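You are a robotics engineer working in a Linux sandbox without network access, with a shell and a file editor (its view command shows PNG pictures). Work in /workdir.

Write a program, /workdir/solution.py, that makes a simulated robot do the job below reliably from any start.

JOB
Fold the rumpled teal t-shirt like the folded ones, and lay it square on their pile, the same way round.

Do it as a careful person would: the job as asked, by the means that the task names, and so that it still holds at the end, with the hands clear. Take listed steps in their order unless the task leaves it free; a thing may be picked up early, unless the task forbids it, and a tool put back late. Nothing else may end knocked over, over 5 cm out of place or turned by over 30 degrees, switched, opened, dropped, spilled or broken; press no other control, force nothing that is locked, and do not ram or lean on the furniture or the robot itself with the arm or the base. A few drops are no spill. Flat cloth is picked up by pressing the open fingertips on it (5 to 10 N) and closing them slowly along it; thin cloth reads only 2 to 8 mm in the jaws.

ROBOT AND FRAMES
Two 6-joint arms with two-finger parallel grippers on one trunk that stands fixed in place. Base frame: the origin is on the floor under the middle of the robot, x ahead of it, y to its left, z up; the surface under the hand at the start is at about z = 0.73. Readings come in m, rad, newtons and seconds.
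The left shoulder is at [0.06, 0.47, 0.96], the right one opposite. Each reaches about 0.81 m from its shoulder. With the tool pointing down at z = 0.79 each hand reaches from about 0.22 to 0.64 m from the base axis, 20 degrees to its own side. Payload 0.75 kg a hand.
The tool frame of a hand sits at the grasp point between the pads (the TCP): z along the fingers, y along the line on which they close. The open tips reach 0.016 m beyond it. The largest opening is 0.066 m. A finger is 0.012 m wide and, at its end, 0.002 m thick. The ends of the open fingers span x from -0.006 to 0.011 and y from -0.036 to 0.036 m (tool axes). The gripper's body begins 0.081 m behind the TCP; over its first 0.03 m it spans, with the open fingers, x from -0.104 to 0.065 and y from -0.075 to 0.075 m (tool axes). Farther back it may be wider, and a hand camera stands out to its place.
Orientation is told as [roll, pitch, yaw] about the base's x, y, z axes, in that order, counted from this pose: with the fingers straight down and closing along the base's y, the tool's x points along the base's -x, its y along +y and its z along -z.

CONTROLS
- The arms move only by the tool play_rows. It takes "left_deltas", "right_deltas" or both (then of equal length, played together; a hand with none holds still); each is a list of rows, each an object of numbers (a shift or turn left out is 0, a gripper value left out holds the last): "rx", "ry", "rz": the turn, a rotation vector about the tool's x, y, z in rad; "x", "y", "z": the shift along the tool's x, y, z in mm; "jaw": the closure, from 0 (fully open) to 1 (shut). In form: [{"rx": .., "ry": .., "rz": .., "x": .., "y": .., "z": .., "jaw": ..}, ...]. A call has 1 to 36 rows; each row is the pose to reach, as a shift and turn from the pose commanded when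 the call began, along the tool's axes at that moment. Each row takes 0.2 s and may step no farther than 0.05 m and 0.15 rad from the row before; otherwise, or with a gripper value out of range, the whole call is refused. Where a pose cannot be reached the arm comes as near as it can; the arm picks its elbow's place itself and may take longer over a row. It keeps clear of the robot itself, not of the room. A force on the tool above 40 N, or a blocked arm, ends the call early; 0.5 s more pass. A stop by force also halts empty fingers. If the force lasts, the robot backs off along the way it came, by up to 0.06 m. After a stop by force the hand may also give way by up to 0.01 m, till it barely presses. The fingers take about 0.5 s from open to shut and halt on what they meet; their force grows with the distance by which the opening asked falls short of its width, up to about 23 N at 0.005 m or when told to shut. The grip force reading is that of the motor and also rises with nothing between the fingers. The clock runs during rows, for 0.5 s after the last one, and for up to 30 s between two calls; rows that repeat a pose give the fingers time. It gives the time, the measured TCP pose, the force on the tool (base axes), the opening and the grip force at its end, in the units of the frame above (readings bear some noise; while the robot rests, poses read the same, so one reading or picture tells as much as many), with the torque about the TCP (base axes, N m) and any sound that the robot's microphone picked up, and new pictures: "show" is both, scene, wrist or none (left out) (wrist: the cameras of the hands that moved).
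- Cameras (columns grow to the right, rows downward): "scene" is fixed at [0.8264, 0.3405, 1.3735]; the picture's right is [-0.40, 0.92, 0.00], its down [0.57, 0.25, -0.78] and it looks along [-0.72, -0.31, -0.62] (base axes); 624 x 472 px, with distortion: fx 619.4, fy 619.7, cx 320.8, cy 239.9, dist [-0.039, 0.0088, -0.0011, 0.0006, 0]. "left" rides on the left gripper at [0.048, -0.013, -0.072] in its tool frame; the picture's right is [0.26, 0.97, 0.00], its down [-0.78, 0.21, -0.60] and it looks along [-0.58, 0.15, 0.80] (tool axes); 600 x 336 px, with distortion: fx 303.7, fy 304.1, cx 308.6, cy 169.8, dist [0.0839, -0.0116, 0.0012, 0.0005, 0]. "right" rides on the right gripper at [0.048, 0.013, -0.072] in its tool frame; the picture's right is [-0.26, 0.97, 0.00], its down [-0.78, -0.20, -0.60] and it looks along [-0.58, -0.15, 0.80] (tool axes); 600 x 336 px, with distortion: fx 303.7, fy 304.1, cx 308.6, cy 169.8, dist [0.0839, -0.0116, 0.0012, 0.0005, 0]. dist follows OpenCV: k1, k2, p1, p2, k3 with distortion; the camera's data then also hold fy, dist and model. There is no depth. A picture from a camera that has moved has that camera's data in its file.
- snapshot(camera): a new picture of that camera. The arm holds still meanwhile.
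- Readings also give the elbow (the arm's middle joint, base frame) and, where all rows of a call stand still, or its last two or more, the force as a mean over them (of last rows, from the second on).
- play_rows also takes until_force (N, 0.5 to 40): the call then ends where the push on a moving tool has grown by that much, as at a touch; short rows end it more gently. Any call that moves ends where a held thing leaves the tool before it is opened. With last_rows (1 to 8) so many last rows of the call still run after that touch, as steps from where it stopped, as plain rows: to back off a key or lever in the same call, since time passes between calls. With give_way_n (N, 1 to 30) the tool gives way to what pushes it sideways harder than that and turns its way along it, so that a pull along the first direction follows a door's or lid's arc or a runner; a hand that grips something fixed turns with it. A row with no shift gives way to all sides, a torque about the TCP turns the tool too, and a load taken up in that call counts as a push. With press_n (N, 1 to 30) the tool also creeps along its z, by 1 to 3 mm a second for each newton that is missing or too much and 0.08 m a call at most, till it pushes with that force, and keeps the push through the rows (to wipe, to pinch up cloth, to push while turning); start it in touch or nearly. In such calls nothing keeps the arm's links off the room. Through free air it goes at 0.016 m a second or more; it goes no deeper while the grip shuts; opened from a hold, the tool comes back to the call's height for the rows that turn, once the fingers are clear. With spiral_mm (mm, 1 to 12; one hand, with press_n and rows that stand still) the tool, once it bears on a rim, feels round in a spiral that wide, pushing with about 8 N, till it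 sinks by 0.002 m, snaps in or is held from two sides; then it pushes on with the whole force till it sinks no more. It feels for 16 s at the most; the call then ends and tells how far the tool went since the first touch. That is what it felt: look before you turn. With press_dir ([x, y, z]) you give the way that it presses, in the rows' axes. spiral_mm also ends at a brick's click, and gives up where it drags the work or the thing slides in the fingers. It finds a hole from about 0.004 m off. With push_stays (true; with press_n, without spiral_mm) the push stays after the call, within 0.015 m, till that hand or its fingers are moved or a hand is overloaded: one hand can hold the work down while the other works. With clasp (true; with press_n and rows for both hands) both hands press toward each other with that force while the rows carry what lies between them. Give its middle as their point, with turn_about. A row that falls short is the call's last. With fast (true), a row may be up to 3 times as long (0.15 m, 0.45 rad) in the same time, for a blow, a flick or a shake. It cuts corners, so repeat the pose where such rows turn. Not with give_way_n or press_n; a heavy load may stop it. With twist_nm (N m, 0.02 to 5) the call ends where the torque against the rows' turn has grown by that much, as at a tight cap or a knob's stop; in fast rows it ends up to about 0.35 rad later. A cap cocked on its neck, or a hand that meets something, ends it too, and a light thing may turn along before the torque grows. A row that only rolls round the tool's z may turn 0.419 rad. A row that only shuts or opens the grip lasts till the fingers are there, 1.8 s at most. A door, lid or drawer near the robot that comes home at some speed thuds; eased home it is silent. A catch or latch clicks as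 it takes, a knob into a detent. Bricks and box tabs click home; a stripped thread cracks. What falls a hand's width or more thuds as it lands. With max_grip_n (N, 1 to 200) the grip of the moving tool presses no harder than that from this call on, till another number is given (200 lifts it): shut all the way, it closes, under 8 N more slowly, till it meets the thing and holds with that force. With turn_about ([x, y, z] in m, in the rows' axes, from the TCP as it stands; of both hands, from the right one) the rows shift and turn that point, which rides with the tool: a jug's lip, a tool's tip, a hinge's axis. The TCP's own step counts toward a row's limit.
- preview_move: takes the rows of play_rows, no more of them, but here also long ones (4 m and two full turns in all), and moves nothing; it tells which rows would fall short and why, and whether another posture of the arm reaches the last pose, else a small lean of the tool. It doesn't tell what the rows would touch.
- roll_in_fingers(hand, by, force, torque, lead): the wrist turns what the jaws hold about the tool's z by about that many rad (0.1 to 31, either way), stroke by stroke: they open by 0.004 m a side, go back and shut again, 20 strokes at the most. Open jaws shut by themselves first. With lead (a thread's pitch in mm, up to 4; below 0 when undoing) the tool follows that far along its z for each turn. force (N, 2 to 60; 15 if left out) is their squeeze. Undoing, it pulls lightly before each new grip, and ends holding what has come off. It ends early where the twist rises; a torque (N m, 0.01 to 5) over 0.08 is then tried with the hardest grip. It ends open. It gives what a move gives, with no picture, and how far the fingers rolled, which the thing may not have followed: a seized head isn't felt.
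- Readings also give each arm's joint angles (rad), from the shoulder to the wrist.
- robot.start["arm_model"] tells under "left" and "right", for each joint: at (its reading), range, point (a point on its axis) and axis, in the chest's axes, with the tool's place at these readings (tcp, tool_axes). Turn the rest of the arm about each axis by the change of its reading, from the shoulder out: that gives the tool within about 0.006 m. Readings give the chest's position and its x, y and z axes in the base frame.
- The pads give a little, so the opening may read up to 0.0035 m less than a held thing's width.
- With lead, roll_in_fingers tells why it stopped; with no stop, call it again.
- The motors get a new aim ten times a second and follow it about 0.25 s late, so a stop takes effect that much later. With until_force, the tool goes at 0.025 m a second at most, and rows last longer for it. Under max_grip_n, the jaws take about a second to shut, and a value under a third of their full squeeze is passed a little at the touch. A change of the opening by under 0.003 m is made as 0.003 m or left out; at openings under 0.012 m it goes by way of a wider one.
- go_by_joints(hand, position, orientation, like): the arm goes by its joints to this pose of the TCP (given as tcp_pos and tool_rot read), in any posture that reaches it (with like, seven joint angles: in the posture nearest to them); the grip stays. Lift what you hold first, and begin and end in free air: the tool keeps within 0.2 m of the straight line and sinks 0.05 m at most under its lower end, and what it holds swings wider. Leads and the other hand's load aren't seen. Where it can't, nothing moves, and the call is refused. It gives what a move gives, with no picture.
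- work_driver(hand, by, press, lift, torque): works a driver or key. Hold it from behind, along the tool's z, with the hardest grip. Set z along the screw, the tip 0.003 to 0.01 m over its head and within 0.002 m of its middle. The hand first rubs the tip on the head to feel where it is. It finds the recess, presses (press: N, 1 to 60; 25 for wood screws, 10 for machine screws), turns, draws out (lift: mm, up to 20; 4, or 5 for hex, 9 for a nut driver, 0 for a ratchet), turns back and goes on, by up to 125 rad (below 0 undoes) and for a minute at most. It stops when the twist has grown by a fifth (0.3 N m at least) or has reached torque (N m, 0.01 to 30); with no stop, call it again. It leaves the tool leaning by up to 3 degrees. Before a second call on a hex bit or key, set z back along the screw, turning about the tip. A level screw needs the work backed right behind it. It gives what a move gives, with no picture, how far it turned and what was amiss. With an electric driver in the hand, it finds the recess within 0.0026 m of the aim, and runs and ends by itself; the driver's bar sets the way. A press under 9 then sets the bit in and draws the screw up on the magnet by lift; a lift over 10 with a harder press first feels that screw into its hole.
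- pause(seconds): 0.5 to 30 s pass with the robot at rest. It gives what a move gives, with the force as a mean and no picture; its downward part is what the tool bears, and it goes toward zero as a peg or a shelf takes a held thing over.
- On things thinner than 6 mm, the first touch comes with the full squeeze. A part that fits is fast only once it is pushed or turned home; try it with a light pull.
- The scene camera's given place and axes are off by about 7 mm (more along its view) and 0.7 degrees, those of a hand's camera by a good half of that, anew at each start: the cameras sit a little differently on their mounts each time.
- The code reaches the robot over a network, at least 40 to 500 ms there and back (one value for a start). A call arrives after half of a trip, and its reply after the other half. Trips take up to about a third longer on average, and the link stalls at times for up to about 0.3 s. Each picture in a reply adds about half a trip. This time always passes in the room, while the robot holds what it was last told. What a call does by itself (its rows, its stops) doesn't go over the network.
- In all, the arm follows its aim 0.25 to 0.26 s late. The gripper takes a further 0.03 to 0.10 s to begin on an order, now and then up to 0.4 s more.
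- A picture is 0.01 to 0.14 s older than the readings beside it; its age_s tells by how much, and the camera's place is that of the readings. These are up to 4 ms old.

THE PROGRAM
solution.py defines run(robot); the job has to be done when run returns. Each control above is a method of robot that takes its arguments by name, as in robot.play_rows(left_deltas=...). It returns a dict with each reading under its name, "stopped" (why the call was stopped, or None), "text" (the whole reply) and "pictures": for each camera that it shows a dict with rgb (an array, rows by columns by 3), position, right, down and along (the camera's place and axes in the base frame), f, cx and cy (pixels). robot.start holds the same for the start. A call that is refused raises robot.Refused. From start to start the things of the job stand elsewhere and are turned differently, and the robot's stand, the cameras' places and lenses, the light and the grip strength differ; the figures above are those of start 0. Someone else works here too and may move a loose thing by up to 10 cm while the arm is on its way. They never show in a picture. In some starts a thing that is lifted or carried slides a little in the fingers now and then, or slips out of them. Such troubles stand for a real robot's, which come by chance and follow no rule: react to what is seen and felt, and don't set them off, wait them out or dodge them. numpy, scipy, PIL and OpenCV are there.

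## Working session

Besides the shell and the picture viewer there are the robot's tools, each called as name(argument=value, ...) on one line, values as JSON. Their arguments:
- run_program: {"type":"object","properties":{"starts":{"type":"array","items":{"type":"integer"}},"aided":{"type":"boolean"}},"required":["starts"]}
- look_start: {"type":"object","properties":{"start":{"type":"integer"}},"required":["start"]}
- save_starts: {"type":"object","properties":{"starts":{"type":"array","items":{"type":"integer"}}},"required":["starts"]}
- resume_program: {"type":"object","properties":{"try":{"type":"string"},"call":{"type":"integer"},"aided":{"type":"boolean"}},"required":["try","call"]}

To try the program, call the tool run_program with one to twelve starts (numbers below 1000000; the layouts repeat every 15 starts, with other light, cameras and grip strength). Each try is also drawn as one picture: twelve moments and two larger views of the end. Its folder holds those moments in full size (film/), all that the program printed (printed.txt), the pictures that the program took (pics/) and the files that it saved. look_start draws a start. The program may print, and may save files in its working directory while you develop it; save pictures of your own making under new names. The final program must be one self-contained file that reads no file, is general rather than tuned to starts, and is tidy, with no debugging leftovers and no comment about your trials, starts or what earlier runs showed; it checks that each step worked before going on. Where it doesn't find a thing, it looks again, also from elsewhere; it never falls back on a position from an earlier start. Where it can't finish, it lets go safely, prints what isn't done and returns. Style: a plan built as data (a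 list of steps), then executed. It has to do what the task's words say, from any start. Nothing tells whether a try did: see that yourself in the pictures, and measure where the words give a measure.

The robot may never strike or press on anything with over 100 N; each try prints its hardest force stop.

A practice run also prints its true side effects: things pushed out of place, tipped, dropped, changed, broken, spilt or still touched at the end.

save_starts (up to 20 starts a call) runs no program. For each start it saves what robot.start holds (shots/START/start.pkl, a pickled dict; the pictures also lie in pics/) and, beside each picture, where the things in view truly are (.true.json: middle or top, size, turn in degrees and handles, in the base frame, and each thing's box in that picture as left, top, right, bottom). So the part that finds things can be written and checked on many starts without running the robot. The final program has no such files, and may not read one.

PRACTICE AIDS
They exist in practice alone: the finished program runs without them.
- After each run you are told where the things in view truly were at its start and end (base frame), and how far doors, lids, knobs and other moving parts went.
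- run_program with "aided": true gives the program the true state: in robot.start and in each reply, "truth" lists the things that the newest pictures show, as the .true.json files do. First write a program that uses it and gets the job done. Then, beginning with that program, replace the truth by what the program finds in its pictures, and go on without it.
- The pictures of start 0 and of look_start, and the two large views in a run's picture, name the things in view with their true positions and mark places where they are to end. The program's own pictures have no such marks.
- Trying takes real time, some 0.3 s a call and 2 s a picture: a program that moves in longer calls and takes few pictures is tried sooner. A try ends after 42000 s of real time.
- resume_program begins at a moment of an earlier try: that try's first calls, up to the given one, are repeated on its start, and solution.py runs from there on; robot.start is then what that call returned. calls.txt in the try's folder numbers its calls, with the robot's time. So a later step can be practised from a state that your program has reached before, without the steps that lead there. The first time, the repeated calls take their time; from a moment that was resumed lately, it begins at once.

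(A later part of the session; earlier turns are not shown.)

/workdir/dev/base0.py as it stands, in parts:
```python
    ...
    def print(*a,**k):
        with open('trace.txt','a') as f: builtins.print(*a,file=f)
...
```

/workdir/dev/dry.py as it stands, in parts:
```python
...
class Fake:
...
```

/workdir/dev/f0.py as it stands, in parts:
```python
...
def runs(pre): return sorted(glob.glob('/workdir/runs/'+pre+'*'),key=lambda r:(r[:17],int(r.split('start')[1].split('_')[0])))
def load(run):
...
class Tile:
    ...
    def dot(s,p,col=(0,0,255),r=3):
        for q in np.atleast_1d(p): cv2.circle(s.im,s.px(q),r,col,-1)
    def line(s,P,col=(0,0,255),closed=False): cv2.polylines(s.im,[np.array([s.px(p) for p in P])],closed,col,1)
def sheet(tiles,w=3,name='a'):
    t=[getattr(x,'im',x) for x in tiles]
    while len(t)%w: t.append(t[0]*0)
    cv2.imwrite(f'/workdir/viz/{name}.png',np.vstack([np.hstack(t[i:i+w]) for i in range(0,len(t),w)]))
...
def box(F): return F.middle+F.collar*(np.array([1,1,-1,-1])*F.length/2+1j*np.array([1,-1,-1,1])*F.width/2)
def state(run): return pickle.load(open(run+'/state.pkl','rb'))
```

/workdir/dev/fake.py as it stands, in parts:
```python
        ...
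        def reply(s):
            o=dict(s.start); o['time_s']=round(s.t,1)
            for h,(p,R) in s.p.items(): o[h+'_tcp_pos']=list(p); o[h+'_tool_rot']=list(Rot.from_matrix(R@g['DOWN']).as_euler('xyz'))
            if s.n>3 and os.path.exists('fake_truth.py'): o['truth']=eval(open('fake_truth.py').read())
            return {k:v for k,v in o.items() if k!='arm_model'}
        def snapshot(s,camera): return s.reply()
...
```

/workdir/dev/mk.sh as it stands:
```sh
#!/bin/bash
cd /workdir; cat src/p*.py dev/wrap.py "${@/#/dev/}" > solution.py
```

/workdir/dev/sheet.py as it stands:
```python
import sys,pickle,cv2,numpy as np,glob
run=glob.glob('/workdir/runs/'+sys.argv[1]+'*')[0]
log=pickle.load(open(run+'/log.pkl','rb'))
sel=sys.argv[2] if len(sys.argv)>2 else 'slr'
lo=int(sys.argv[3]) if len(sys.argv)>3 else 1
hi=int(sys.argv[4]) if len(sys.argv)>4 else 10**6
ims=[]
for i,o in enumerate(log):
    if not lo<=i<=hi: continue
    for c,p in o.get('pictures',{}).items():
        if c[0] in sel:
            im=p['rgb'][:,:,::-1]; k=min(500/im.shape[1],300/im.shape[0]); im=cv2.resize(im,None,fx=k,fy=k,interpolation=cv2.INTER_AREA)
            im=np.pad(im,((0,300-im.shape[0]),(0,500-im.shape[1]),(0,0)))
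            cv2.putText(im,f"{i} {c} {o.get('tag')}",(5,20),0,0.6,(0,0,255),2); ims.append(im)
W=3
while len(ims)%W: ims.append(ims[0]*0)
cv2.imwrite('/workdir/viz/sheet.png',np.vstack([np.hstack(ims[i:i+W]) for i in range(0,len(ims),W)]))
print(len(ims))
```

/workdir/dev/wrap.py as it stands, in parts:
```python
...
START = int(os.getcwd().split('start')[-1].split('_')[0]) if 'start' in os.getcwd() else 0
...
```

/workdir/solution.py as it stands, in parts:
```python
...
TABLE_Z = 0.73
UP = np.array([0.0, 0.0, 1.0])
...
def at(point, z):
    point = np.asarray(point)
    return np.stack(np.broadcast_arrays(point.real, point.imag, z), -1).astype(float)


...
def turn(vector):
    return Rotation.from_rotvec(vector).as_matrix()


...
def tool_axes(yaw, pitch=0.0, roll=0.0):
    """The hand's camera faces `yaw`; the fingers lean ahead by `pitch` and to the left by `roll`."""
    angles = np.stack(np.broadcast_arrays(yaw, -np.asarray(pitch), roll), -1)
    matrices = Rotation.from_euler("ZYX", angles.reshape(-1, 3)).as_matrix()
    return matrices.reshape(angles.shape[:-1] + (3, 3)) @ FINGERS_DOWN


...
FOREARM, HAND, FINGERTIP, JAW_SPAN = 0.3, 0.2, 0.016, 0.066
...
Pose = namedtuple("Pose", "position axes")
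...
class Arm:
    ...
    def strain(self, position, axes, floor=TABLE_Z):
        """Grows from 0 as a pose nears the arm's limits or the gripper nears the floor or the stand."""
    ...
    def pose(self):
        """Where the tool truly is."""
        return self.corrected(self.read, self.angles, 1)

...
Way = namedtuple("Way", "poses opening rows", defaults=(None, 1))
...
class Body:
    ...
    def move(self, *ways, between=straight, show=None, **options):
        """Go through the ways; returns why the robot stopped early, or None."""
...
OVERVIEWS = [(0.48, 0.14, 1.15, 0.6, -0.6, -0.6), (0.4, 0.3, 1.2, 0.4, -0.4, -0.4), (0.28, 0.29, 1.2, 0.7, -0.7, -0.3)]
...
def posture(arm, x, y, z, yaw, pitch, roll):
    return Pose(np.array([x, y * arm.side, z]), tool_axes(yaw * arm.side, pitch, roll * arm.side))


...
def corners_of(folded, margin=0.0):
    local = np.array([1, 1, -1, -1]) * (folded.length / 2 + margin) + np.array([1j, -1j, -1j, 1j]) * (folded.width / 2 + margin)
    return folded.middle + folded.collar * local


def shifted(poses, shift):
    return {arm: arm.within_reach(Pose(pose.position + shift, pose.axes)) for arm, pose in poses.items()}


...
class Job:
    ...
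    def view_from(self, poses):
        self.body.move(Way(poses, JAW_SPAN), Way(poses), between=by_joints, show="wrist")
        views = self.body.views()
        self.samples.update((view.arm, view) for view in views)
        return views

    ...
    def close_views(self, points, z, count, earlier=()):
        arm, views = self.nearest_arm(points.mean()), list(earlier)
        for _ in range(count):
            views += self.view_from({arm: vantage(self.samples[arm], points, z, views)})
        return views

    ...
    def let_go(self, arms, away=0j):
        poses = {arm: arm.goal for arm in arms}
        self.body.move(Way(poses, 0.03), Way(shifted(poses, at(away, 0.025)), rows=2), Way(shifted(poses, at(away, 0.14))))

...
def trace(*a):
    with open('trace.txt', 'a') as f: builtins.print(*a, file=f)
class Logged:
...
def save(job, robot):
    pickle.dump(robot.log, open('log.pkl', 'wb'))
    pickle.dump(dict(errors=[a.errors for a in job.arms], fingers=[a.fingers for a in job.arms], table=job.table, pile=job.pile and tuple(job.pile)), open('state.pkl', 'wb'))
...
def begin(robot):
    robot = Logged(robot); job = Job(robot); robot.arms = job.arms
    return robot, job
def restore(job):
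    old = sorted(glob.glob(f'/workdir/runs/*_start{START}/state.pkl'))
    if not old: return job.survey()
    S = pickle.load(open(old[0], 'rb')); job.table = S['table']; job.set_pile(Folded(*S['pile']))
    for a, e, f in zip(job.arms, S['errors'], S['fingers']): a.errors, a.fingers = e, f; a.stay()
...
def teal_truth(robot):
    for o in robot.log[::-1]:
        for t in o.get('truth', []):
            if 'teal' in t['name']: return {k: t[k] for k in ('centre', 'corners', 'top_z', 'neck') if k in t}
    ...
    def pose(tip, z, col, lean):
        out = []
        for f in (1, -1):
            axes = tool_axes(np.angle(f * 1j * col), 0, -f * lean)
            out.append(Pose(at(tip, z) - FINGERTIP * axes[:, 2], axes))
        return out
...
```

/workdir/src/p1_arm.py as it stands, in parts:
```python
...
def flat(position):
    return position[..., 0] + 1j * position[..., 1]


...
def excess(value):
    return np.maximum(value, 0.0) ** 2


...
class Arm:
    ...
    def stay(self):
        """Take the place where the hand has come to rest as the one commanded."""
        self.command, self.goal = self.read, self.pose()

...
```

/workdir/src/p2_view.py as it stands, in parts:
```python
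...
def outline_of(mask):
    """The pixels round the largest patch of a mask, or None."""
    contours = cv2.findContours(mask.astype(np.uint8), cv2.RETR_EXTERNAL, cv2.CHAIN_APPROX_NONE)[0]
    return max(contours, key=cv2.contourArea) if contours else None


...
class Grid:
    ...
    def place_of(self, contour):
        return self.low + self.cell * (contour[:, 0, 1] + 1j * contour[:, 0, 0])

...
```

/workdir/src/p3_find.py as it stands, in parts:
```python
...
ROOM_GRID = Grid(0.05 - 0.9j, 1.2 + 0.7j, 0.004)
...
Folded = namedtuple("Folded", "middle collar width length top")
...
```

View /workdir/viz/a.png

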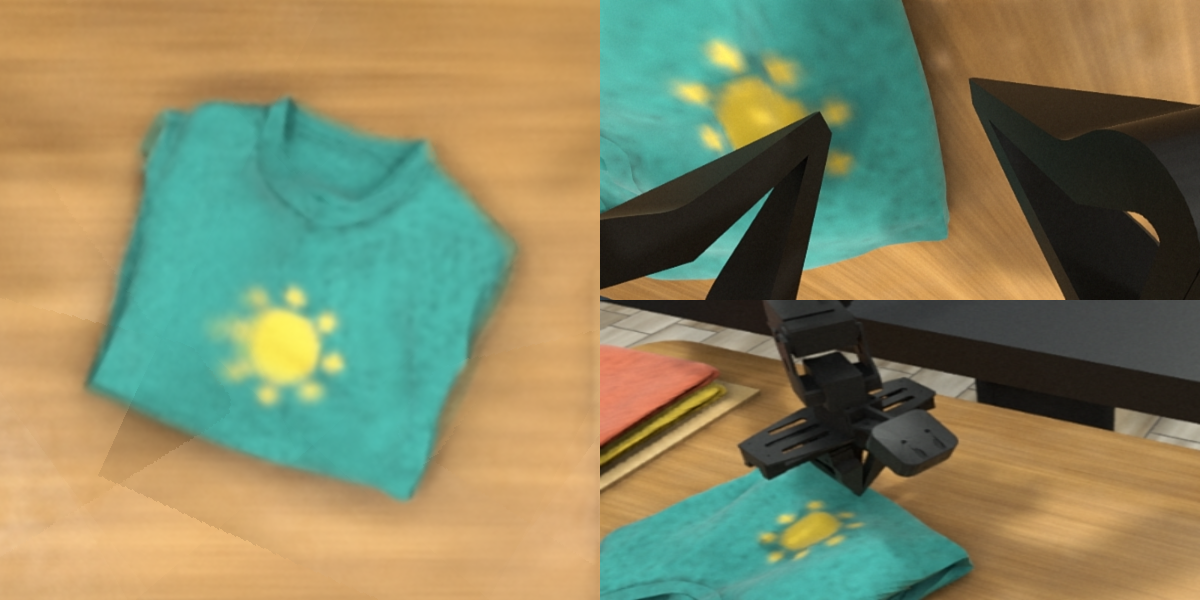

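```bash
cd /workdir; cat > dev/x4.py <<'E'
def snap(robot, *cams):
    for c in cams:
        o = robot.r.snapshot(camera=c); robot.log.append(dict(robot.log[-1], pictures=o['pictures'], tag=robot.tag + ' snap'))
def attitudes(arm, holds):
    """holds: (tip, z, closing direction, lean of the fingers toward it); one facing and pitch for all"""
    best = None
    for f in (1, -1):
        for pitch in np.linspace(-0.7, 0.7, 29):
            P = []
            for k, (tip, z, col, lean) in enumerate(holds):
                own = min(((arm.strain(at(tip, z) - FINGERTIP * a[:, 2], a) + (3 if k else 1e3) * (p - pitch) ** 2 + 0.3 * p * p, p, a) for p in np.linspace(-0.7, 0.7, 15) + (pitch + 0.7) % 0.1
                           for a in [turn(-lean * at(1j * col, 0.0)) @ tool_axes(np.angle(f * 1j * col), p)]), key=lambda t: t[0])
                P.append((own[0], Pose(at(tip, z) - FINGERTIP * own[2][:, 2], own[2]), own[1]))
            c = sum(p[0] for p in P)
            if best is None or c < best[0]: best = (c, P)
    print('cost', np.round([p[0] for p in best[1]], 1), 'pitch', np.round([p[2] for p in best[1]], 2))
    return [p[1] for p in best[1]]
def carry(job, robot, holds, opening, shots, closing=None, approach=None, away=0j):
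    arm, body = job.body.right, job.body
    P = attitudes(arm, holds); p = {arm: P[0]}
    back = np.zeros(3) if approach is None else approach
    body.move(Way(shifted(p, 0.14 * UP + back), opening), between=by_joints)
    body.move(Way(shifted(p, 0.05 * UP + back), rows=4))
    fix = arm.goal.position - arm.pose().position; p = shifted(p, fix)
    body.move(Way(shifted(p, 0.012 * UP + back)), Way(shifted(p, back), rows=2), Way(p, rows=1 if approach is None else 4), show='both'); snap(robot, 'left')
    if closing is None: body.move(Way(p, 0.0), show='both')
    else: body.move(Way(shifted(p, closing * (1 - 0.016 / opening)), 0.016, 4), Way(shifted(p, closing), 0.0), show='both')
    print('w', arm.width); k0 = 1
    for k in shots + [len(P) - 1]:
        body.move(*[Way({arm: q}) for q in P[k0:k + 1]], show='both'); snap(robot, 'left'); k0 = k + 1
    print('w', arm.width)
    job.let_go([arm], away)
CR, COL, WID = 0.376 + 0.043j, 0.951 - 0.309j, 0.225
def run(robot):
    robot, job = begin(robot)
    try:
        restore(job); pile = job.pile; robot.tag = 'transfer'
        job.cloth = None
        experiment(job, robot, pile)
        robot.tag = 'final'; job.view_from({job.body.right: posture(job.body.right, *OVERVIEWS[1])})
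        job.close_views(corners_of(job.pile, 0.02), job.pile.top + 0.02, 2); print(teal_truth(robot))
    except Exception: print(traceback.format_exc()[-600:])
    finally: save(job, robot)
E
cat > dev/y.py <<'E'
def experiment(job, robot, pile):
    t, g = pile.middle - pile.collar * 0.1, pile.collar
    holds = [(CR + COL * 0.012, TABLE_Z + 0.003, COL, 0), (CR + COL * 0.05, TABLE_Z + 0.12, COL, 0.2), (CR + COL * 0.1, TABLE_Z + 0.29, COL, 0.2)]
    holds += [(t + g * b, pile.top + h, g, 0.3) for b, h in [(0.24, 0.26), (0.227, 0.225), (0.015, 0.035), (0.0, 0.02)]]
    carry(job, robot, holds, 0.05, [1, 2, 3], away=-0.015 * g)
E
dev/mk.sh x4.py y.py
cat > dev/g3.py <<'E'
# dry run of solution.py's run() from a logged call; pictures are stale
import sys,os,pickle,numpy as np
sys.path.insert(0,'/workdir/dev'); from dry import Fake
run,call=sys.argv[1],int(sys.argv[2])
d='/tmp/x_start'+run.split('start')[1]; os.makedirs(d,exist_ok=True); os.chdir(d)
g={}; exec(open('/workdir/solution.py').read(),g)
log=pickle.load(open(f'/workdir/runs/{run}/log.pkl','rb'))
f=Fake(g,log[call]); f.snapshot=lambda camera:dict(pictures={})
g['Cloth'].has_moved=lambda s,v:False
g['run'](f); print('bad',f.bad); os.system('rm trace.txt')
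E
python dev/g3.py 013_start113 12 | tail
```

```text
cost [0.  0.  0.3 0.  0.  0.1 0.2] pitch [ 0.2  0.2  0.5  0.2  0.2 -0.  -0. ]
w 0.003
w 0.003
{'centre': [0.481, 0.017, 0.745], 'corners': [[0.344, -0.065, 0.751], [0.513, -0.137, 0.736], [0.606, 0.097, 0.746], [0.42, 0.147, 0.736]], 'top_z': 0.777, 'neck': [0.598, -0.025, 0.733]}
bad 0
```

```bash
cd /workdir; sed -i 's/(CR + COL \* 0.1, TABLE_Z + 0.29, COL, 0.2)/(CR + COL * 0.08 - 0.08j, TABLE_Z + 0.29, COL, 0.2)/' dev/y.py; dev/mk.sh x4.py y.py; python dev/g3.py 013_start113 12 | head -1
```

```text
cost [0.1 0.  0.  0.  0.  0.  0.1] pitch [ 0.1  0.2  0.2  0.1  0.1 -0.  -0. ]
```

resume_program(try="013_start113", call=52, aided=true)

```text
start 113: the program ran to its end; ended at 247 s after 17 calls; force stops 0; side effects: none; picture: runs/014_start113/film.png
truly, at the start (base frame, m): small teal t-shirt middle [0.351, 0.192, 0.762], its own corners (two of the hem, then the upper outer ends) [[0.275, 0.168, 0.731], [0.343, 0.194, 0.731], [0.422, 0.108, 0.731], [0.279, 0.253, 0.731]], the middle of its top edge [0.437, 0.19, 0.735], 21% lying open; folded orange t-shirt middle [0.37, -0.31, 0.769], turned -89.0 degrees; folded yellow t-shirt middle [0.38, -0.305, 0.748], turned -91.0 degrees; linen board middle [0.375, -0.305, 0.734], turned -90.0 degrees
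truly, at the end (base frame, m): small teal t-shirt middle [0.421, -0.309, 0.797], its own corners (two of the hem, then the upper outer ends) [[0.486, -0.328, 0.778], [0.461, -0.304, 0.792], [0.469, -0.4, 0.757], [0.422, -0.258, 0.788]], the middle of its top edge [0.527, -0.338, 0.794], 29% lying open; folded orange t-shirt middle [0.37, -0.31, 0.769], turned -89.0 degrees; folded yellow t-shirt middle [0.38, -0.305, 0.748], turned -91.0 degrees; linen board middle [0.375, -0.305, 0.734], turned -90.0 degrees
cost [0.1 0.  0.  0.  0.  0.  0.1] pitch [ 0.1  0.2  0.2  0.1  0.1 -0.  -0. ]
w 0.0029
w 0.0029
{'centre': [0.421, -0.309, 0.797], 'corners': [[0.266, -0.29, 0.804], [0.339, -0.39, 0.79], [0.534, -0.319, 0.779], [0.443, -0.203, 0.787]], 'top_z': 0.839, 'neck': [0.527, -0.338, 0.794]}
```

```bash
cd /workdir; python dev/sheet.py 014 slr 3 30
```

```text
21
```

View /workdir/viz/sheet.png

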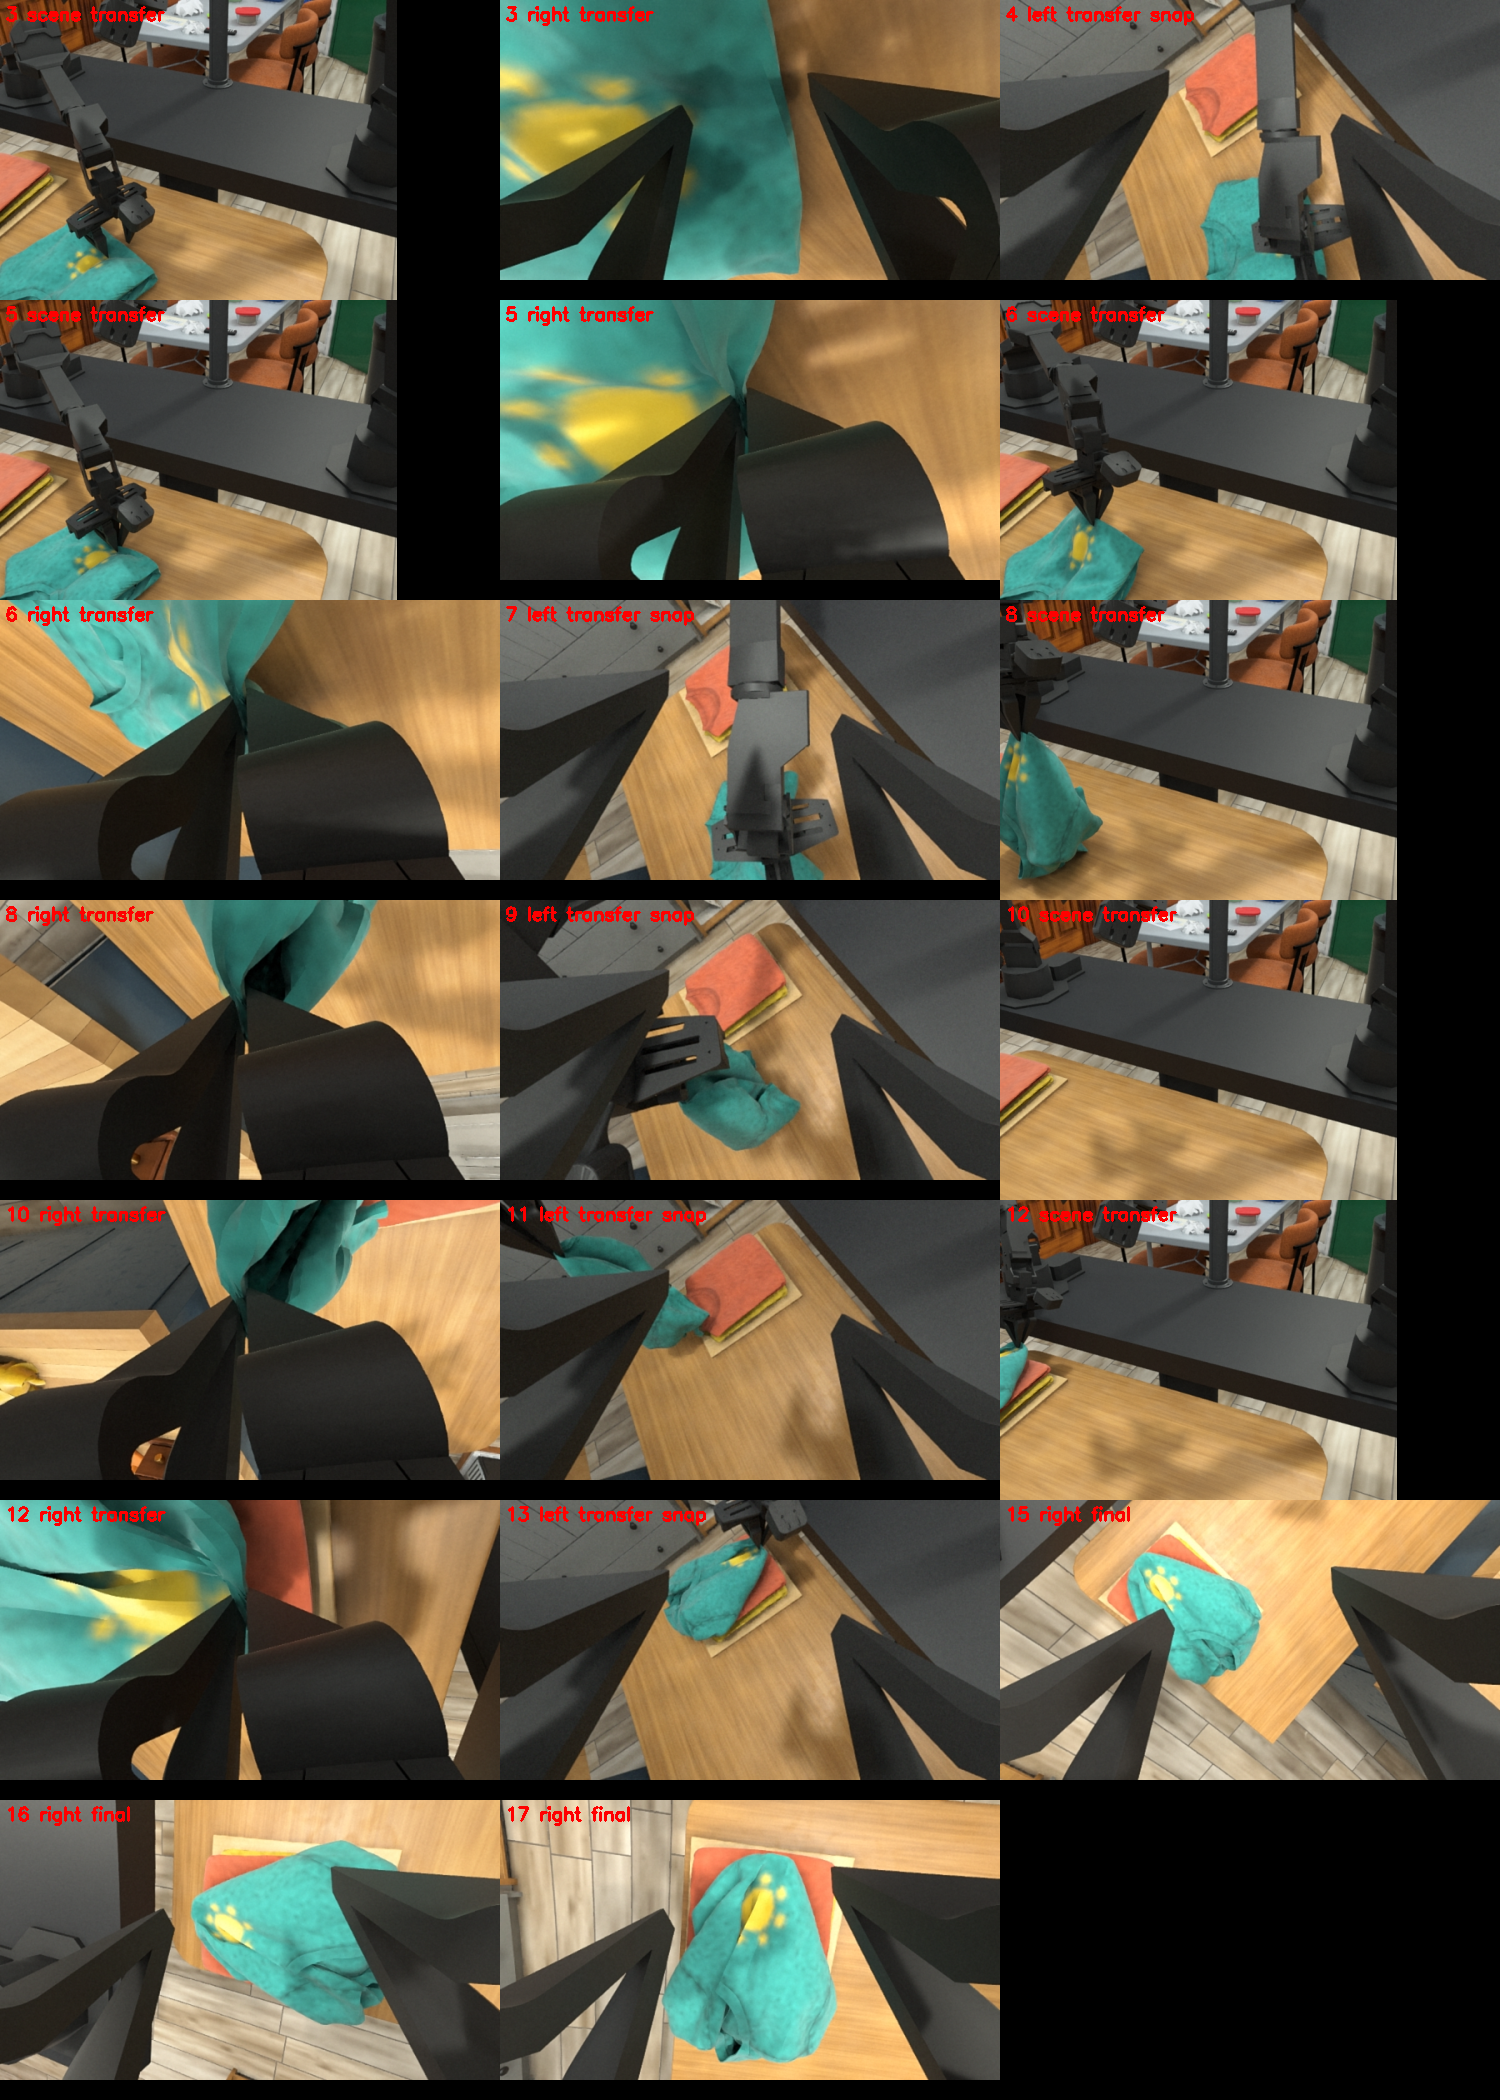

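```bash
cd /workdir; cat > /tmp/v.py <<'E'
exec(open('/workdir/dev/f0.py').read())
T=[]
for r in runs('011'):
    log,arms,views=load(r); S=state(r); V=views(*range(1,14)); P=Folded(*S['pile'])
    t=Tile(V,0.5-0.1j,0.62,0.73,370,r[-3:]); t.line(ROOM_GRID.place_of(outline_of(S['table']>0)),(255,255,255),True); t.line(box(P),(255,0,0),True); t.dot(P.middle+P.collar*0.1,(255,0,0))
    for s in (1,-1): t.line(0.06+0.47j*s+0.72*np.exp(1j*np.linspace(-2,2,60)),(0,255,0)); t.dot(0.06+0.47j*s)
    T.append(t)
    tr={x['name']:x for o in log for x in o.get('truth',[])}
    b,y,o=tr['linen board'],tr['folded yellow t-shirt'],tr['folded orange t-shirt']
    u=np.exp(1j*np.radians(b['yaw']+90)); c=lambda x:complex(*x['centre'][:2])
    print(r[-3:],b['centre'][:2],b['yaw'],'yellow',np.round((c(y)-c(b))/u,4),y['yaw']-b['yaw'],'orange',np.round((c(o)-c(b))/u,4),o['yaw']-b['yaw'],'meas',np.round((P.middle-c(o))/u,4),round(np.degrees(np.angle(P.collar))-90-o['yaw'],1),round(P.top,3))
sheet(T,4)
E
python /tmp/v.py
```

```text
105 [0.772, -0.23] -42.0 yellow (0.0079+0.0017j) -1.0 orange (-0.0052-0.0047j) 2.0 meas (-0.0067+0.0026j) 0.0 0.783
106 [0.426, -0.357] -92.0 yellow (0.0051-0.0028j) -2.0 orange (-0.0048-0.0052j) 1.0 meas (-0.0002-0.0004j) -0.5 0.779
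107 [0.375, -0.505] -90.0 yellow (0.005+0j) -1.0 orange (-0.005-0.005j) 1.0 meas (-0.0002+0.0031j) 2.0 0.779
108 [0.414, -0.513] -90.0 yellow (0.005-0.001j) -1.0 orange (-0.005-0.005j) 1.0 meas 0j -1.0 0.783
109 [0.794, -0.349] -46.0 yellow (0.0043-0.0013j) -2.0 orange (-0.0056-0.0043j) 1.0 meas (0.0018-0.0029j) 1.0 0.783
110 [0.383, -0.508] -89.0 yellow (0.005-0.0001j) -2.0 orange (-0.0051-0.0049j) 1.0 meas (0.0069+0.0019j) 0.5 0.783
111 [0.386, -0.507] -92.0 yellow (0.0051-0.0018j) -2.0 orange (-0.0049-0.0042j) 1.0 meas (-0.0085-0.0055j) 0.0 0.783
112 [0.781, -0.368] -44.0 yellow (0.0049-0.0008j) -2.0 orange (-0.005-0.0049j) 1.0 meas (-0.0067+0.002j) 0.5 0.783
113 [0.375, -0.305] -90.0 yellow (0.005+0j) -1.0 orange (-0.005-0.005j) 1.0 meas (0.0003+0.0008j) 1.0 0.783
114 [0.38, -0.505] -95.0 yellow (0.0044-0.0046j) -1.0 orange (-0.0056-0.0045j) 1.0 meas (0.0034+0.003j) 2.0 0.779
115 [0.484, -0.407] -94.0 yellow (0.0053-0.0036j) -1.0 orange (-0.0047-0.0043j) 1.0 meas (-0.0028-0.0025j) 0.0 0.783
116 [0.448, -0.31] -93.0 yellow (0.0042-0.0028j) -1.0 orange (-0.0058-0.0043j) 2.0 meas (-0.0043-0.0052j) -0.5 0.783
```

View /workdir/viz/a.png

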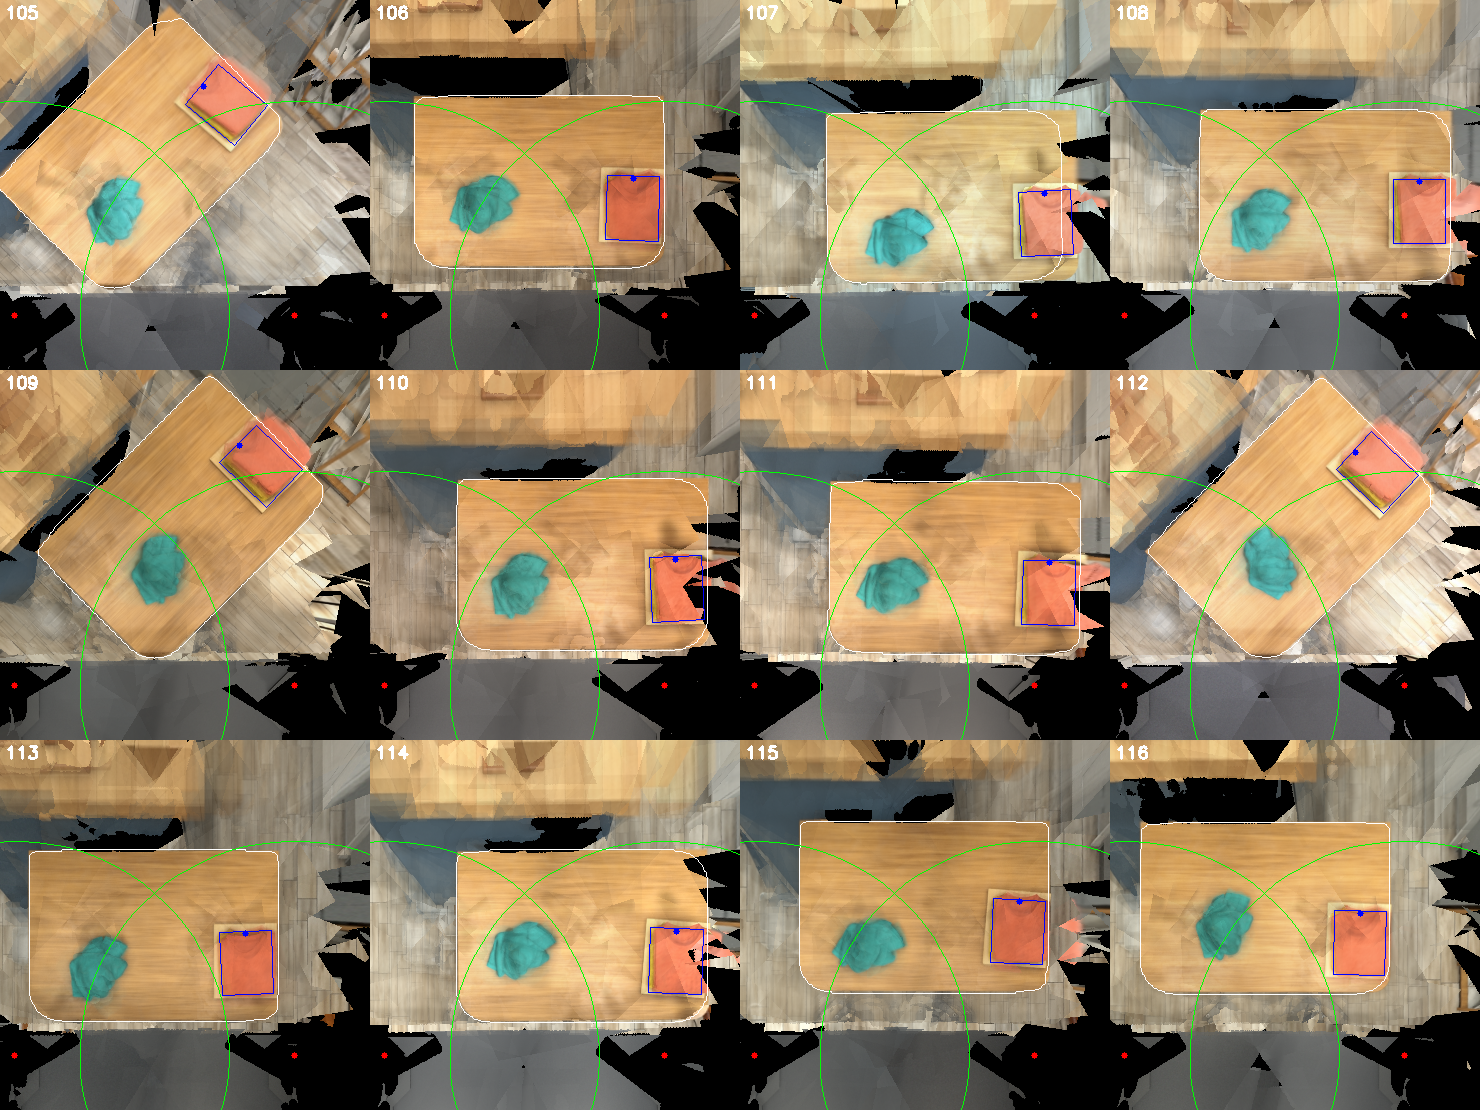

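```bash
cd /workdir; cat > dev/x5.py <<'E'
def rigid(robot):
    tr = {x['name']: x for o in robot.log for x in o.get('truth', [])}
    return ' '.join(f"{k.split()[-2 if 'shirt' in k else -1][0]}{tr[k]['centre'][:2]}{tr[k]['yaw']:.0f}" for k in ('linen board', 'folded yellow t-shirt', 'folded orange t-shirt') if k in tr)
TIP = np.array([(x, 0, FINGERTIP) for x in (-0.006, 0.011)])
def poke(arm, points, z, inward, least=0.4):
    yaw, pitch, roll = (p.ravel() for p in np.meshgrid(np.linspace(-np.pi, np.pi, 48, endpoint=False), np.linspace(-1.1, 1.1, 23), np.linspace(-1.1, 1.1, 23)))
    axes = tool_axes(yaw, pitch, roll)
    ends = TIP @ np.swapaxes(axes, -1, -2)
    low = np.take_along_axis(ends, ends[..., 2].argmin(-1)[:, None, None], 1)[:, 0]
    lean = (flat(axes[..., 2]) / inward).real / -axes[:, 2, 2]
    cost = sum(arm.strain(at(p, z) - low, axes) for p in points) + excess((least - lean) / 0.05) + 3 * (1 + axes[:, 2, 2]) + 0.5 * (flat(axes[..., 0]) / inward).real ** 2
    k = cost.argmin(); print('poke', round(cost[k], 1), axes[k, :, 2].round(2), end=' ')
    return [Pose(at(p, z) - low[k], axes[k]) for p in points]
def slide(job, robot, point, shift, inward, z, depth, press=None, least=0.4):
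    arm, body = job.body.right, job.body
    a, b = ({arm: p} for p in poke(arm, [point, point + shift], z, inward, least))
    back = -a[arm].axes[:, 2]
    body.move(Way(shifted(a, 0.04 * back + 0.1 * UP), 0.0), between=by_joints)
    body.move(Way(shifted(a, 0.03 * back + 0.005 * UP), rows=4), show='wrist')
    fix = (arm.goal.position - arm.pose().position) * [1, 1, 0]; a, b = shifted(a, fix), shifted(b, fix)
    body.move(Way(a, rows=3), Way(shifted(a, -depth * UP), rows=2), show='wrist')
    print('z %.4f' % (arm.pose().position - a[arm].position)[2], end=' ')
    opt = dict(press_n=press, press_dir=list(map(float, -a[arm].axes[2]))) if press else {}
    s = body.move(Way(shifted(b, -depth * UP), rows=int(abs(shift) / 0.012) + 1), show='wrist', **opt)
    print('F', body.reply['right_ft_force'], s, end=' ')
    if press: arm.stay()
    body.move(Way({arm: Pose(arm.pose().position + 0.04 * back + 0.01 * UP, arm.goal.axes)}), Way(shifted(b, 0.04 * back + 0.1 * UP)))
    job.view_from({arm: posture(arm, *OVERVIEWS[1])}); print(rigid(robot))
def board(robot):
    t = {x['name']: x for o in robot.log for x in o.get('truth', [])}['linen board']
    return complex(*t['centre'][:2]), np.exp(1j * np.radians(t['yaw'] + 90))
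def run(robot):
    robot, job = begin(robot)
    try:
        restore(job); arm = job.body.right
        job.view_from({arm: posture(arm, *OVERVIEWS[1])}); job.close_views(corners_of(job.pile, 0.02), job.pile.top, 1); print(rigid(robot))
        depth, press = {107: (0.008, None), 110: (0.02, None), 111: (0.003, 12), 105: (0.02, None), 109: (0.012, None), 112: (0.003, 12)}[START]
        for sign in (1, -1):
            m, u = board(robot); robot.tag = 'pull' if sign > 0 else 'push'
            slide(job, robot, m + 1j * u * 0.098, sign * 0.13j * u, -1j * u, 0.738, depth, press)
            job.close_views(corners_of(job.pile, 0.05), job.pile.top, 1); print(rigid(robot))
        if START in (107, 110, 111):
            m, u = board(robot); robot.tag = 'top'
            slide(job, robot, m, 0.03j * u, -1j * u, 0.78, depth, press, -1)
            job.close_views(corners_of(job.pile, 0.05), job.pile.top, 1); print(rigid(robot))
    except Exception: print(traceback.format_exc()[-600:])
    finally: save(job, robot)
E
dev/mk.sh x5.py; for s in 105 107; do python dev/g3.py 011_start$s 15 | cut -c1-200| tail -8; done
```

```text
   BAD row right 9 [ 0.777 -0.243  0.743] [ 0.32  1.36  0.63 -0.28  0.13  0.32] 0.592
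   BAD row right 10 [ 0.786 -0.252  0.743] [ 0.3   1.4   0.53 -0.15  0.18  0.18] 0.597
F [-15.5, -5.8, -6.0] None    BAD row right 0 [ 0.769 -0.255  0.758] [ 0.3   1.24  0.81 -0.33  0.06  0.36] 0.578
   BAD row right 1 [ 0.751 -0.257  0.772] [ 0.3   1.13  0.99 -1.68  0.    1.71] 0.559
   BAD row right 2 [ 0.754 -0.259  0.81 ] [ 0.3   1.05  1.02 -0.42  0.04  0.45] 0.555
b[0.772, -0.23]-42 y[0.776, -0.223]-43 o[0.772, -0.237]-40
b[0.772, -0.23]-42 y[0.776, -0.223]-43 o[0.772, -0.237]-40
bad 10
b[0.375, -0.505]-90 y[0.38, -0.505]-91 o[0.37, -0.51]-89
poke 0.2 [ 0.   -0.39 -0.92] z -0.0082 F [5.8, -2.4, 6.2] None b[0.375, -0.505]-90 y[0.38, -0.505]-91 o[0.37, -0.51]-89
b[0.375, -0.505]-90 y[0.38, -0.505]-91 o[0.37, -0.51]-89
poke 0.2 [ 0.   -0.39 -0.92] z -0.0082 F [5.8, -2.4, 6.2] None b[0.375, -0.505]-90 y[0.38, -0.505]-91 o[0.37, -0.51]-89
b[0.375, -0.505]-90 y[0.38, -0.505]-91 o[0.37, -0.51]-89
poke 0.0 [ 0.  0. -1.] z -0.0084 F [5.8, -2.4, 6.2] None b[0.375, -0.505]-90 y[0.38, -0.505]-91 o[0.37, -0.51]-89
b[0.375, -0.505]-90 y[0.38, -0.505]-91 o[0.37, -0.51]-89
bad 0
```

```bash
cd /workdir; python - <<'E'
p='dev/x5.py'; s=open(p).read()
s=s.replace("        for sign in (1, -1):","        m0 = board(robot)[0]\n        for sign in (1, -1):")
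s=s.replace("slide(job, robot, m + 1j * u * 0.098, sign * 0.13j * u,","if sign < 0 and abs(m - m0) < 0.03: break\n            slide(job, robot, m + 1j * u * 0.098, 0.13j * u if sign > 0 else m0 - m + 0.01j * u,")
open(p,'w').write(s)
E
dev/mk.sh x5.py; for s in 105 109 112; do python dev/g3.py 011_start$s 15 | cut -c1-200| tail -8 | grep -v '^b\['; done
```

```text
poke 1.1 [ 0.66  0.19 -0.72] z -0.0202 F [-15.5, -5.8, -6.0] None b[0.772, -0.23]-42 y[0.776, -0.223]-43 o[0.772, -0.237]-40
bad 0
poke 0.6 [ 0.58  0.11 -0.81] z -0.0125 F [-8.5, -3.4, -3.7] None b[0.794, -0.349]-46 y[0.798, -0.347]-48 o[0.793, -0.356]-45
bad 0
y[0.785, -0.365]-46 o[0.781, -0.375]-43
Traceback (most recent call last):
  File "<string>", line 1224, in run
  File "<string>", line 1216, in board
KeyError: 'linen board'

bad 0
```

run_program(starts=[105,107,109,110,111,112], aided=true)

```text
start 105: the program ran to its end; ended at 29 s after 9 calls; force stops 0; side effects: none; picture: runs/015_start105/film.png
truly, at the start (base frame, m): small teal t-shirt middle [0.417, 0.136, 0.762], its own corners (two of the hem, then the upper outer ends) [[0.346, 0.1, 0.731], [0.409, 0.137, 0.731], [0.502, 0.066, 0.731], [0.335, 0.184, 0.731]], the middle of its top edge [0.503, 0.15, 0.735], 20% lying open
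truly, at the end (base frame, m): small teal t-shirt middle [0.417, 0.136, 0.762], its own corners (two of the hem, then the upper outer ends) [[0.346, 0.1, 0.731], [0.409, 0.137, 0.731], [0.502, 0.066, 0.731], [0.335, 0.184, 0.731]], the middle of its top edge [0.503, 0.15, 0.735], 20% lying open; folded orange t-shirt middle [0.774, -0.236, 0.769], turned -41.0 degrees; folded yellow t-shirt middle [0.777, -0.223, 0.748], turned -43.0 degrees; linen board middle [0.773, -0.229, 0.734], turned -42.0 degrees
b[0.772, -0.23]-42 y[0.776, -0.223]-43 o[0.772, -0.237]-40
poke 1.1 [ 0.66  0.19 -0.72] z -0.0008 F [13.8, -2.0, 5.0] None b[0.773, -0.229]-42 y[0.777, -0.223]-43 o[0.774, -0.236]-41
b[0.773, -0.229]-42 y[0.777, -0.223]-43 o[0.774, -0.236]-41

start 107: the program ran to its end; ended at 84 s after 23 calls; force stops 0; side effects: none; picture: runs/015_start107/film.png
truly, at the start (base frame, m): small teal t-shirt middle [0.329, -0.015, 0.762], its own corners (two of the hem, then the upper outer ends) [[0.251, -0.007, 0.731], [0.323, -0.011, 0.731], [0.362, -0.121, 0.731], [0.288, 0.07, 0.731]], the middle of its top edge [0.408, -0.051, 0.735], 21% lying open; folded orange t-shirt middle [0.37, -0.51, 0.769], turned -89.0 degrees; folded yellow t-shirt middle [0.38, -0.505, 0.748], turned -91.0 degrees; linen board middle [0.375, -0.505, 0.734], turned -90.0 degrees
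truly, at the end (base frame, m): small teal t-shirt middle [0.329, -0.015, 0.762], its own corners (two of the hem, then the upper outer ends) [[0.251, -0.007, 0.731], [0.323, -0.011, 0.731], [0.362, -0.121, 0.731], [0.288, 0.07, 0.731]], the middle of its top edge [0.408, -0.051, 0.735], 21% lying open; folded orange t-shirt middle [0.371, -0.475, 0.769], turned -87.0 degrees; folded yellow t-shirt middle [0.382, -0.471, 0.748], turned -90.0 degrees; linen board middle [0.38, -0.481, 0.734], turned -90.0 degrees
b[0.375, -0.505]-90 y[0.38, -0.505]-91 o[0.37, -0.51]-89
poke 0.2 [ 0.   -0.39 -0.92] z 0.0005 F [-7.3, -12.1, 13.9] None b[0.379, -0.386]-90 y[0.384, -0.387]-91 o[0.374, -0.391]-88
b[0.379, -0.386]-90 y[0.384, -0.387]-91 o[0.374, -0.391]-88
poke 0.2 [ 0.   -0.39 -0.92] z 0.0003 F [5.6, 12.3, 17.0] None b[0.379, -0.485]-90 y[0.382, -0.491]-90 o[0.371, -0.497]-87
b[0.379, -0.485]-90 y[0.382, -0.491]-90 o[0.371, -0.497]-87
poke 0.0 [ 0.  0. -1.] z -0.0031 F [0.5, -2.2, 5.3] None b[0.38, -0.481]-90 y[0.382, -0.471]-90 o[0.371, -0.475]-87
b[0.38, -0.481]-90 y[0.382, -0.471]-90 o[0.371, -0.475]-87

start 109: the program ran to its end; ended at 50 s after 16 calls; force stops 0; side effects: none; picture: runs/015_start109/film.png
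truly, at the start (base frame, m): small teal t-shirt middle [0.448, -0.013, 0.762], its own corners (two of the hem, then the upper outer ends) [[0.386, -0.063, 0.731], [0.441, -0.014, 0.731], [0.546, -0.064, 0.731], [0.359, 0.017, 0.731]], the middle of its top edge [0.529, 0.017, 0.735], 21% lying open
truly, at the end (base frame, m): small teal t-shirt middle [0.448, -0.013, 0.762], its own corners (two of the hem, then the upper outer ends) [[0.386, -0.063, 0.731], [0.441, -0.014, 0.731], [0.546, -0.064, 0.731], [0.359, 0.017, 0.731]], the middle of its top edge [0.529, 0.017, 0.735], 21% lying open; folded orange t-shirt middle [0.767, -0.346, 0.769], turned -47.0 degrees; folded yellow t-shirt middle [0.773, -0.338, 0.748], turned -50.0 degrees; linen board middle [0.767, -0.339, 0.734], turned -48.0 degrees
b[0.794, -0.349]-46 y[0.798, -0.347]-48 o[0.793, -0.356]-45
poke 0.6 [ 0.58  0.11 -0.81] z 0.0010 F [15.5, -1.4, 2.6] None b[0.77, -0.324]-46 y[0.775, -0.322]-48 o[0.77, -0.331]-45
b[0.77, -0.324]-46 y[0.775, -0.322]-48 o[0.77, -0.331]-45
poke 0.6 [ 0.58  0.11 -0.81] z 0.0011 F [-19.0, -4.3, 10.1] None b[0.767, -0.339]-48 y[0.773, -0.338]-50 o[0.767, -0.346]-47
b[0.767, -0.339]-48 y[0.773, -0.338]-50 o[0.767, -0.346]-47

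start 110: the program ran to its end; ended at 74 s after 23 calls; force stops 3, the hardest at 59 N; side effects: none; picture: runs/015_start110/film.png
truly, at the start (base frame, m): small teal t-shirt middle [0.391, 0.019, 0.762], its own corners (two of the hem, then the upper outer ends) [[0.316, -0.006, 0.731], [0.384, 0.02, 0.731], [0.465, -0.064, 0.731], [0.319, 0.079, 0.731]], the middle of its top edge [0.478, 0.018, 0.735], 21% lying open; folded orange t-shirt middle [0.378, -0.513, 0.769], turned -88.0 degrees; folded yellow t-shirt middle [0.388, -0.508, 0.748], turned -91.0 degrees; linen board middle [0.383, -0.508, 0.734], turned -89.0 degrees
truly, at the end (base frame, m): small teal t-shirt middle [0.391, 0.019, 0.762], its own corners (two of the hem, then the upper outer ends) [[0.316, -0.006, 0.731], [0.384, 0.02, 0.731], [0.465, -0.064, 0.731], [0.319, 0.079, 0.731]], the middle of its top edge [0.478, 0.018, 0.735], 21% lying open; folded orange t-shirt middle [0.384, -0.471, 0.769], turned -97.0 degrees; folded yellow t-shirt middle [0.393, -0.478, 0.748], turned -100.0 degrees; linen board middle [0.395, -0.479, 0.734], turned -97.0 degrees
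b[0.383, -0.508]-89 y[0.388, -0.508]-91 o[0.378, -0.513]-88
poke 0.2 [ 0.   -0.39 -0.92] z 0.0022 F [-8.3, -18.4, 33.0] None b[0.379, -0.399]-98 y[0.382, -0.413]-99 o[0.372, -0.407]-97
b[0.379, -0.399]-98 y[0.382, -0.413]-99 o[0.372, -0.407]-97
poke 0.2 [-0.05 -0.39 -0.92] z 0.0015 F [3.2, 19.0, 34.7] None b[0.394, -0.481]-97 y[0.397, -0.494]-99 o[0.388, -0.489]-96
b[0.394, -0.481]-97 y[0.397, -0.494]-99 o[0.388, -0.489]-96
poke 0.0 [ 0.  0. -1.] z -0.0039 F [-7.8, -10.6, 27.6] None b[0.395, -0.479]-97 y[0.393, -0.478]-100 o[0.384, -0.471]-97
b[0.395, -0.479]-97 y[0.393, -0.478]-100 o[0.384, -0.471]-97

start 111: the program ran to its end; ended at 87 s after 25 calls; force stops 0; side effects: none; picture: runs/015_start111/film.png
truly, at the start (base frame, m): small teal t-shirt middle [0.402, 0.015, 0.762], its own corners (two of the hem, then the upper outer ends) [[0.325, 0.035, 0.731], [0.396, 0.02, 0.731], [0.419, -0.094, 0.731], [0.373, 0.105, 0.731]], the middle of its top edge [0.475, -0.032, 0.735], 21% lying open; folded orange t-shirt middle [0.381, -0.511, 0.769], turned -91.0 degrees; folded yellow t-shirt middle [0.391, -0.509, 0.748], turned -94.0 degrees; linen board middle [0.386, -0.507, 0.734], turned -92.0 degrees
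truly, at the end (base frame, m): small teal t-shirt middle [0.402, 0.015, 0.762], its own corners (two of the hem, then the upper outer ends) [[0.325, 0.035, 0.731], [0.396, 0.02, 0.731], [0.419, -0.094, 0.731], [0.373, 0.105, 0.731]], the middle of its top edge [0.475, -0.032, 0.735], 21% lying open; folded orange t-shirt middle [0.386, -0.47, 0.769], turned -88.0 degrees; folded yellow t-shirt middle [0.396, -0.466, 0.748], turned -91.0 degrees; linen board middle [0.392, -0.492, 0.734], turned -90.0 degrees
b[0.386, -0.507]-92 y[0.391, -0.509]-94 o[0.381, -0.511]-91
poke 0.2 [ 0.   -0.39 -0.92] z 0.0014 F [-6.2, -12.1, 13.9] None b[0.396, -0.39]-91 y[0.401, -0.391]-92 o[0.391, -0.394]-90
b[0.396, -0.39]-91 y[0.401, -0.391]-92 o[0.391, -0.394]-90
poke 0.2 [ 0.   -0.39 -0.92] z -0.0002 F [6.4, 13.8, 18.0] None b[0.392, -0.493]-90 y[0.397, -0.493]-92 o[0.387, -0.497]-89
b[0.392, -0.493]-90 y[0.397, -0.493]-92 o[0.387, -0.497]-89
poke 0.0 [ 0.  0. -1.] z -0.0049 F [3.5, -5.8, 15.7] None b[0.392, -0.492]-90 y[0.396, -0.466]-91 o[0.386, -0.47]-88
b[0.392, -0.492]-90 y[0.396, -0.466]-91 o[0.386, -0.47]-88

start 112: the program ran to its end; ended at 31 s after 9 calls; force stops 0; side effects: none; picture: runs/015_start112/film.png
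truly, at the start (base frame, m): small teal t-shirt middle [0.47, -0.016, 0.762], its own corners (two of the hem, then the upper outer ends) [[0.445, -0.091, 0.731], [0.464, -0.021, 0.731], [0.58, -0.005, 0.731], [0.378, -0.039, 0.731]], the middle of its top edge [0.521, 0.054, 0.735], 21% lying open
truly, at the end (base frame, m): small teal t-shirt middle [0.47, -0.016, 0.762], its own corners (two of the hem, then the upper outer ends) [[0.445, -0.091, 0.731], [0.464, -0.021, 0.731], [0.58, -0.005, 0.731], [0.378, -0.039, 0.731]], the middle of its top edge [0.521, 0.054, 0.735], 21% lying open; folded orange t-shirt middle [0.78, -0.366, 0.769], turned -40.0 degrees; folded yellow t-shirt middle [0.783, -0.352, 0.748], turned -43.0 degrees; linen board middle [0.78, -0.359, 0.734], turned -42.0 degrees
b[0.781, -0.368]-44 y[0.785, -0.365]-46 o[0.781, -0.375]-43
poke 0.5 [ 0.53 -0.02 -0.85] z -0.0003 F [17.6, -4.5, 11.1] None b[0.78, -0.359]-42 y[0.783, -0.352]-43 o[0.78, -0.366]-40
b[0.78, -0.359]-42 y[0.783, -0.352]-43 o[0.78, -0.366]-40
```

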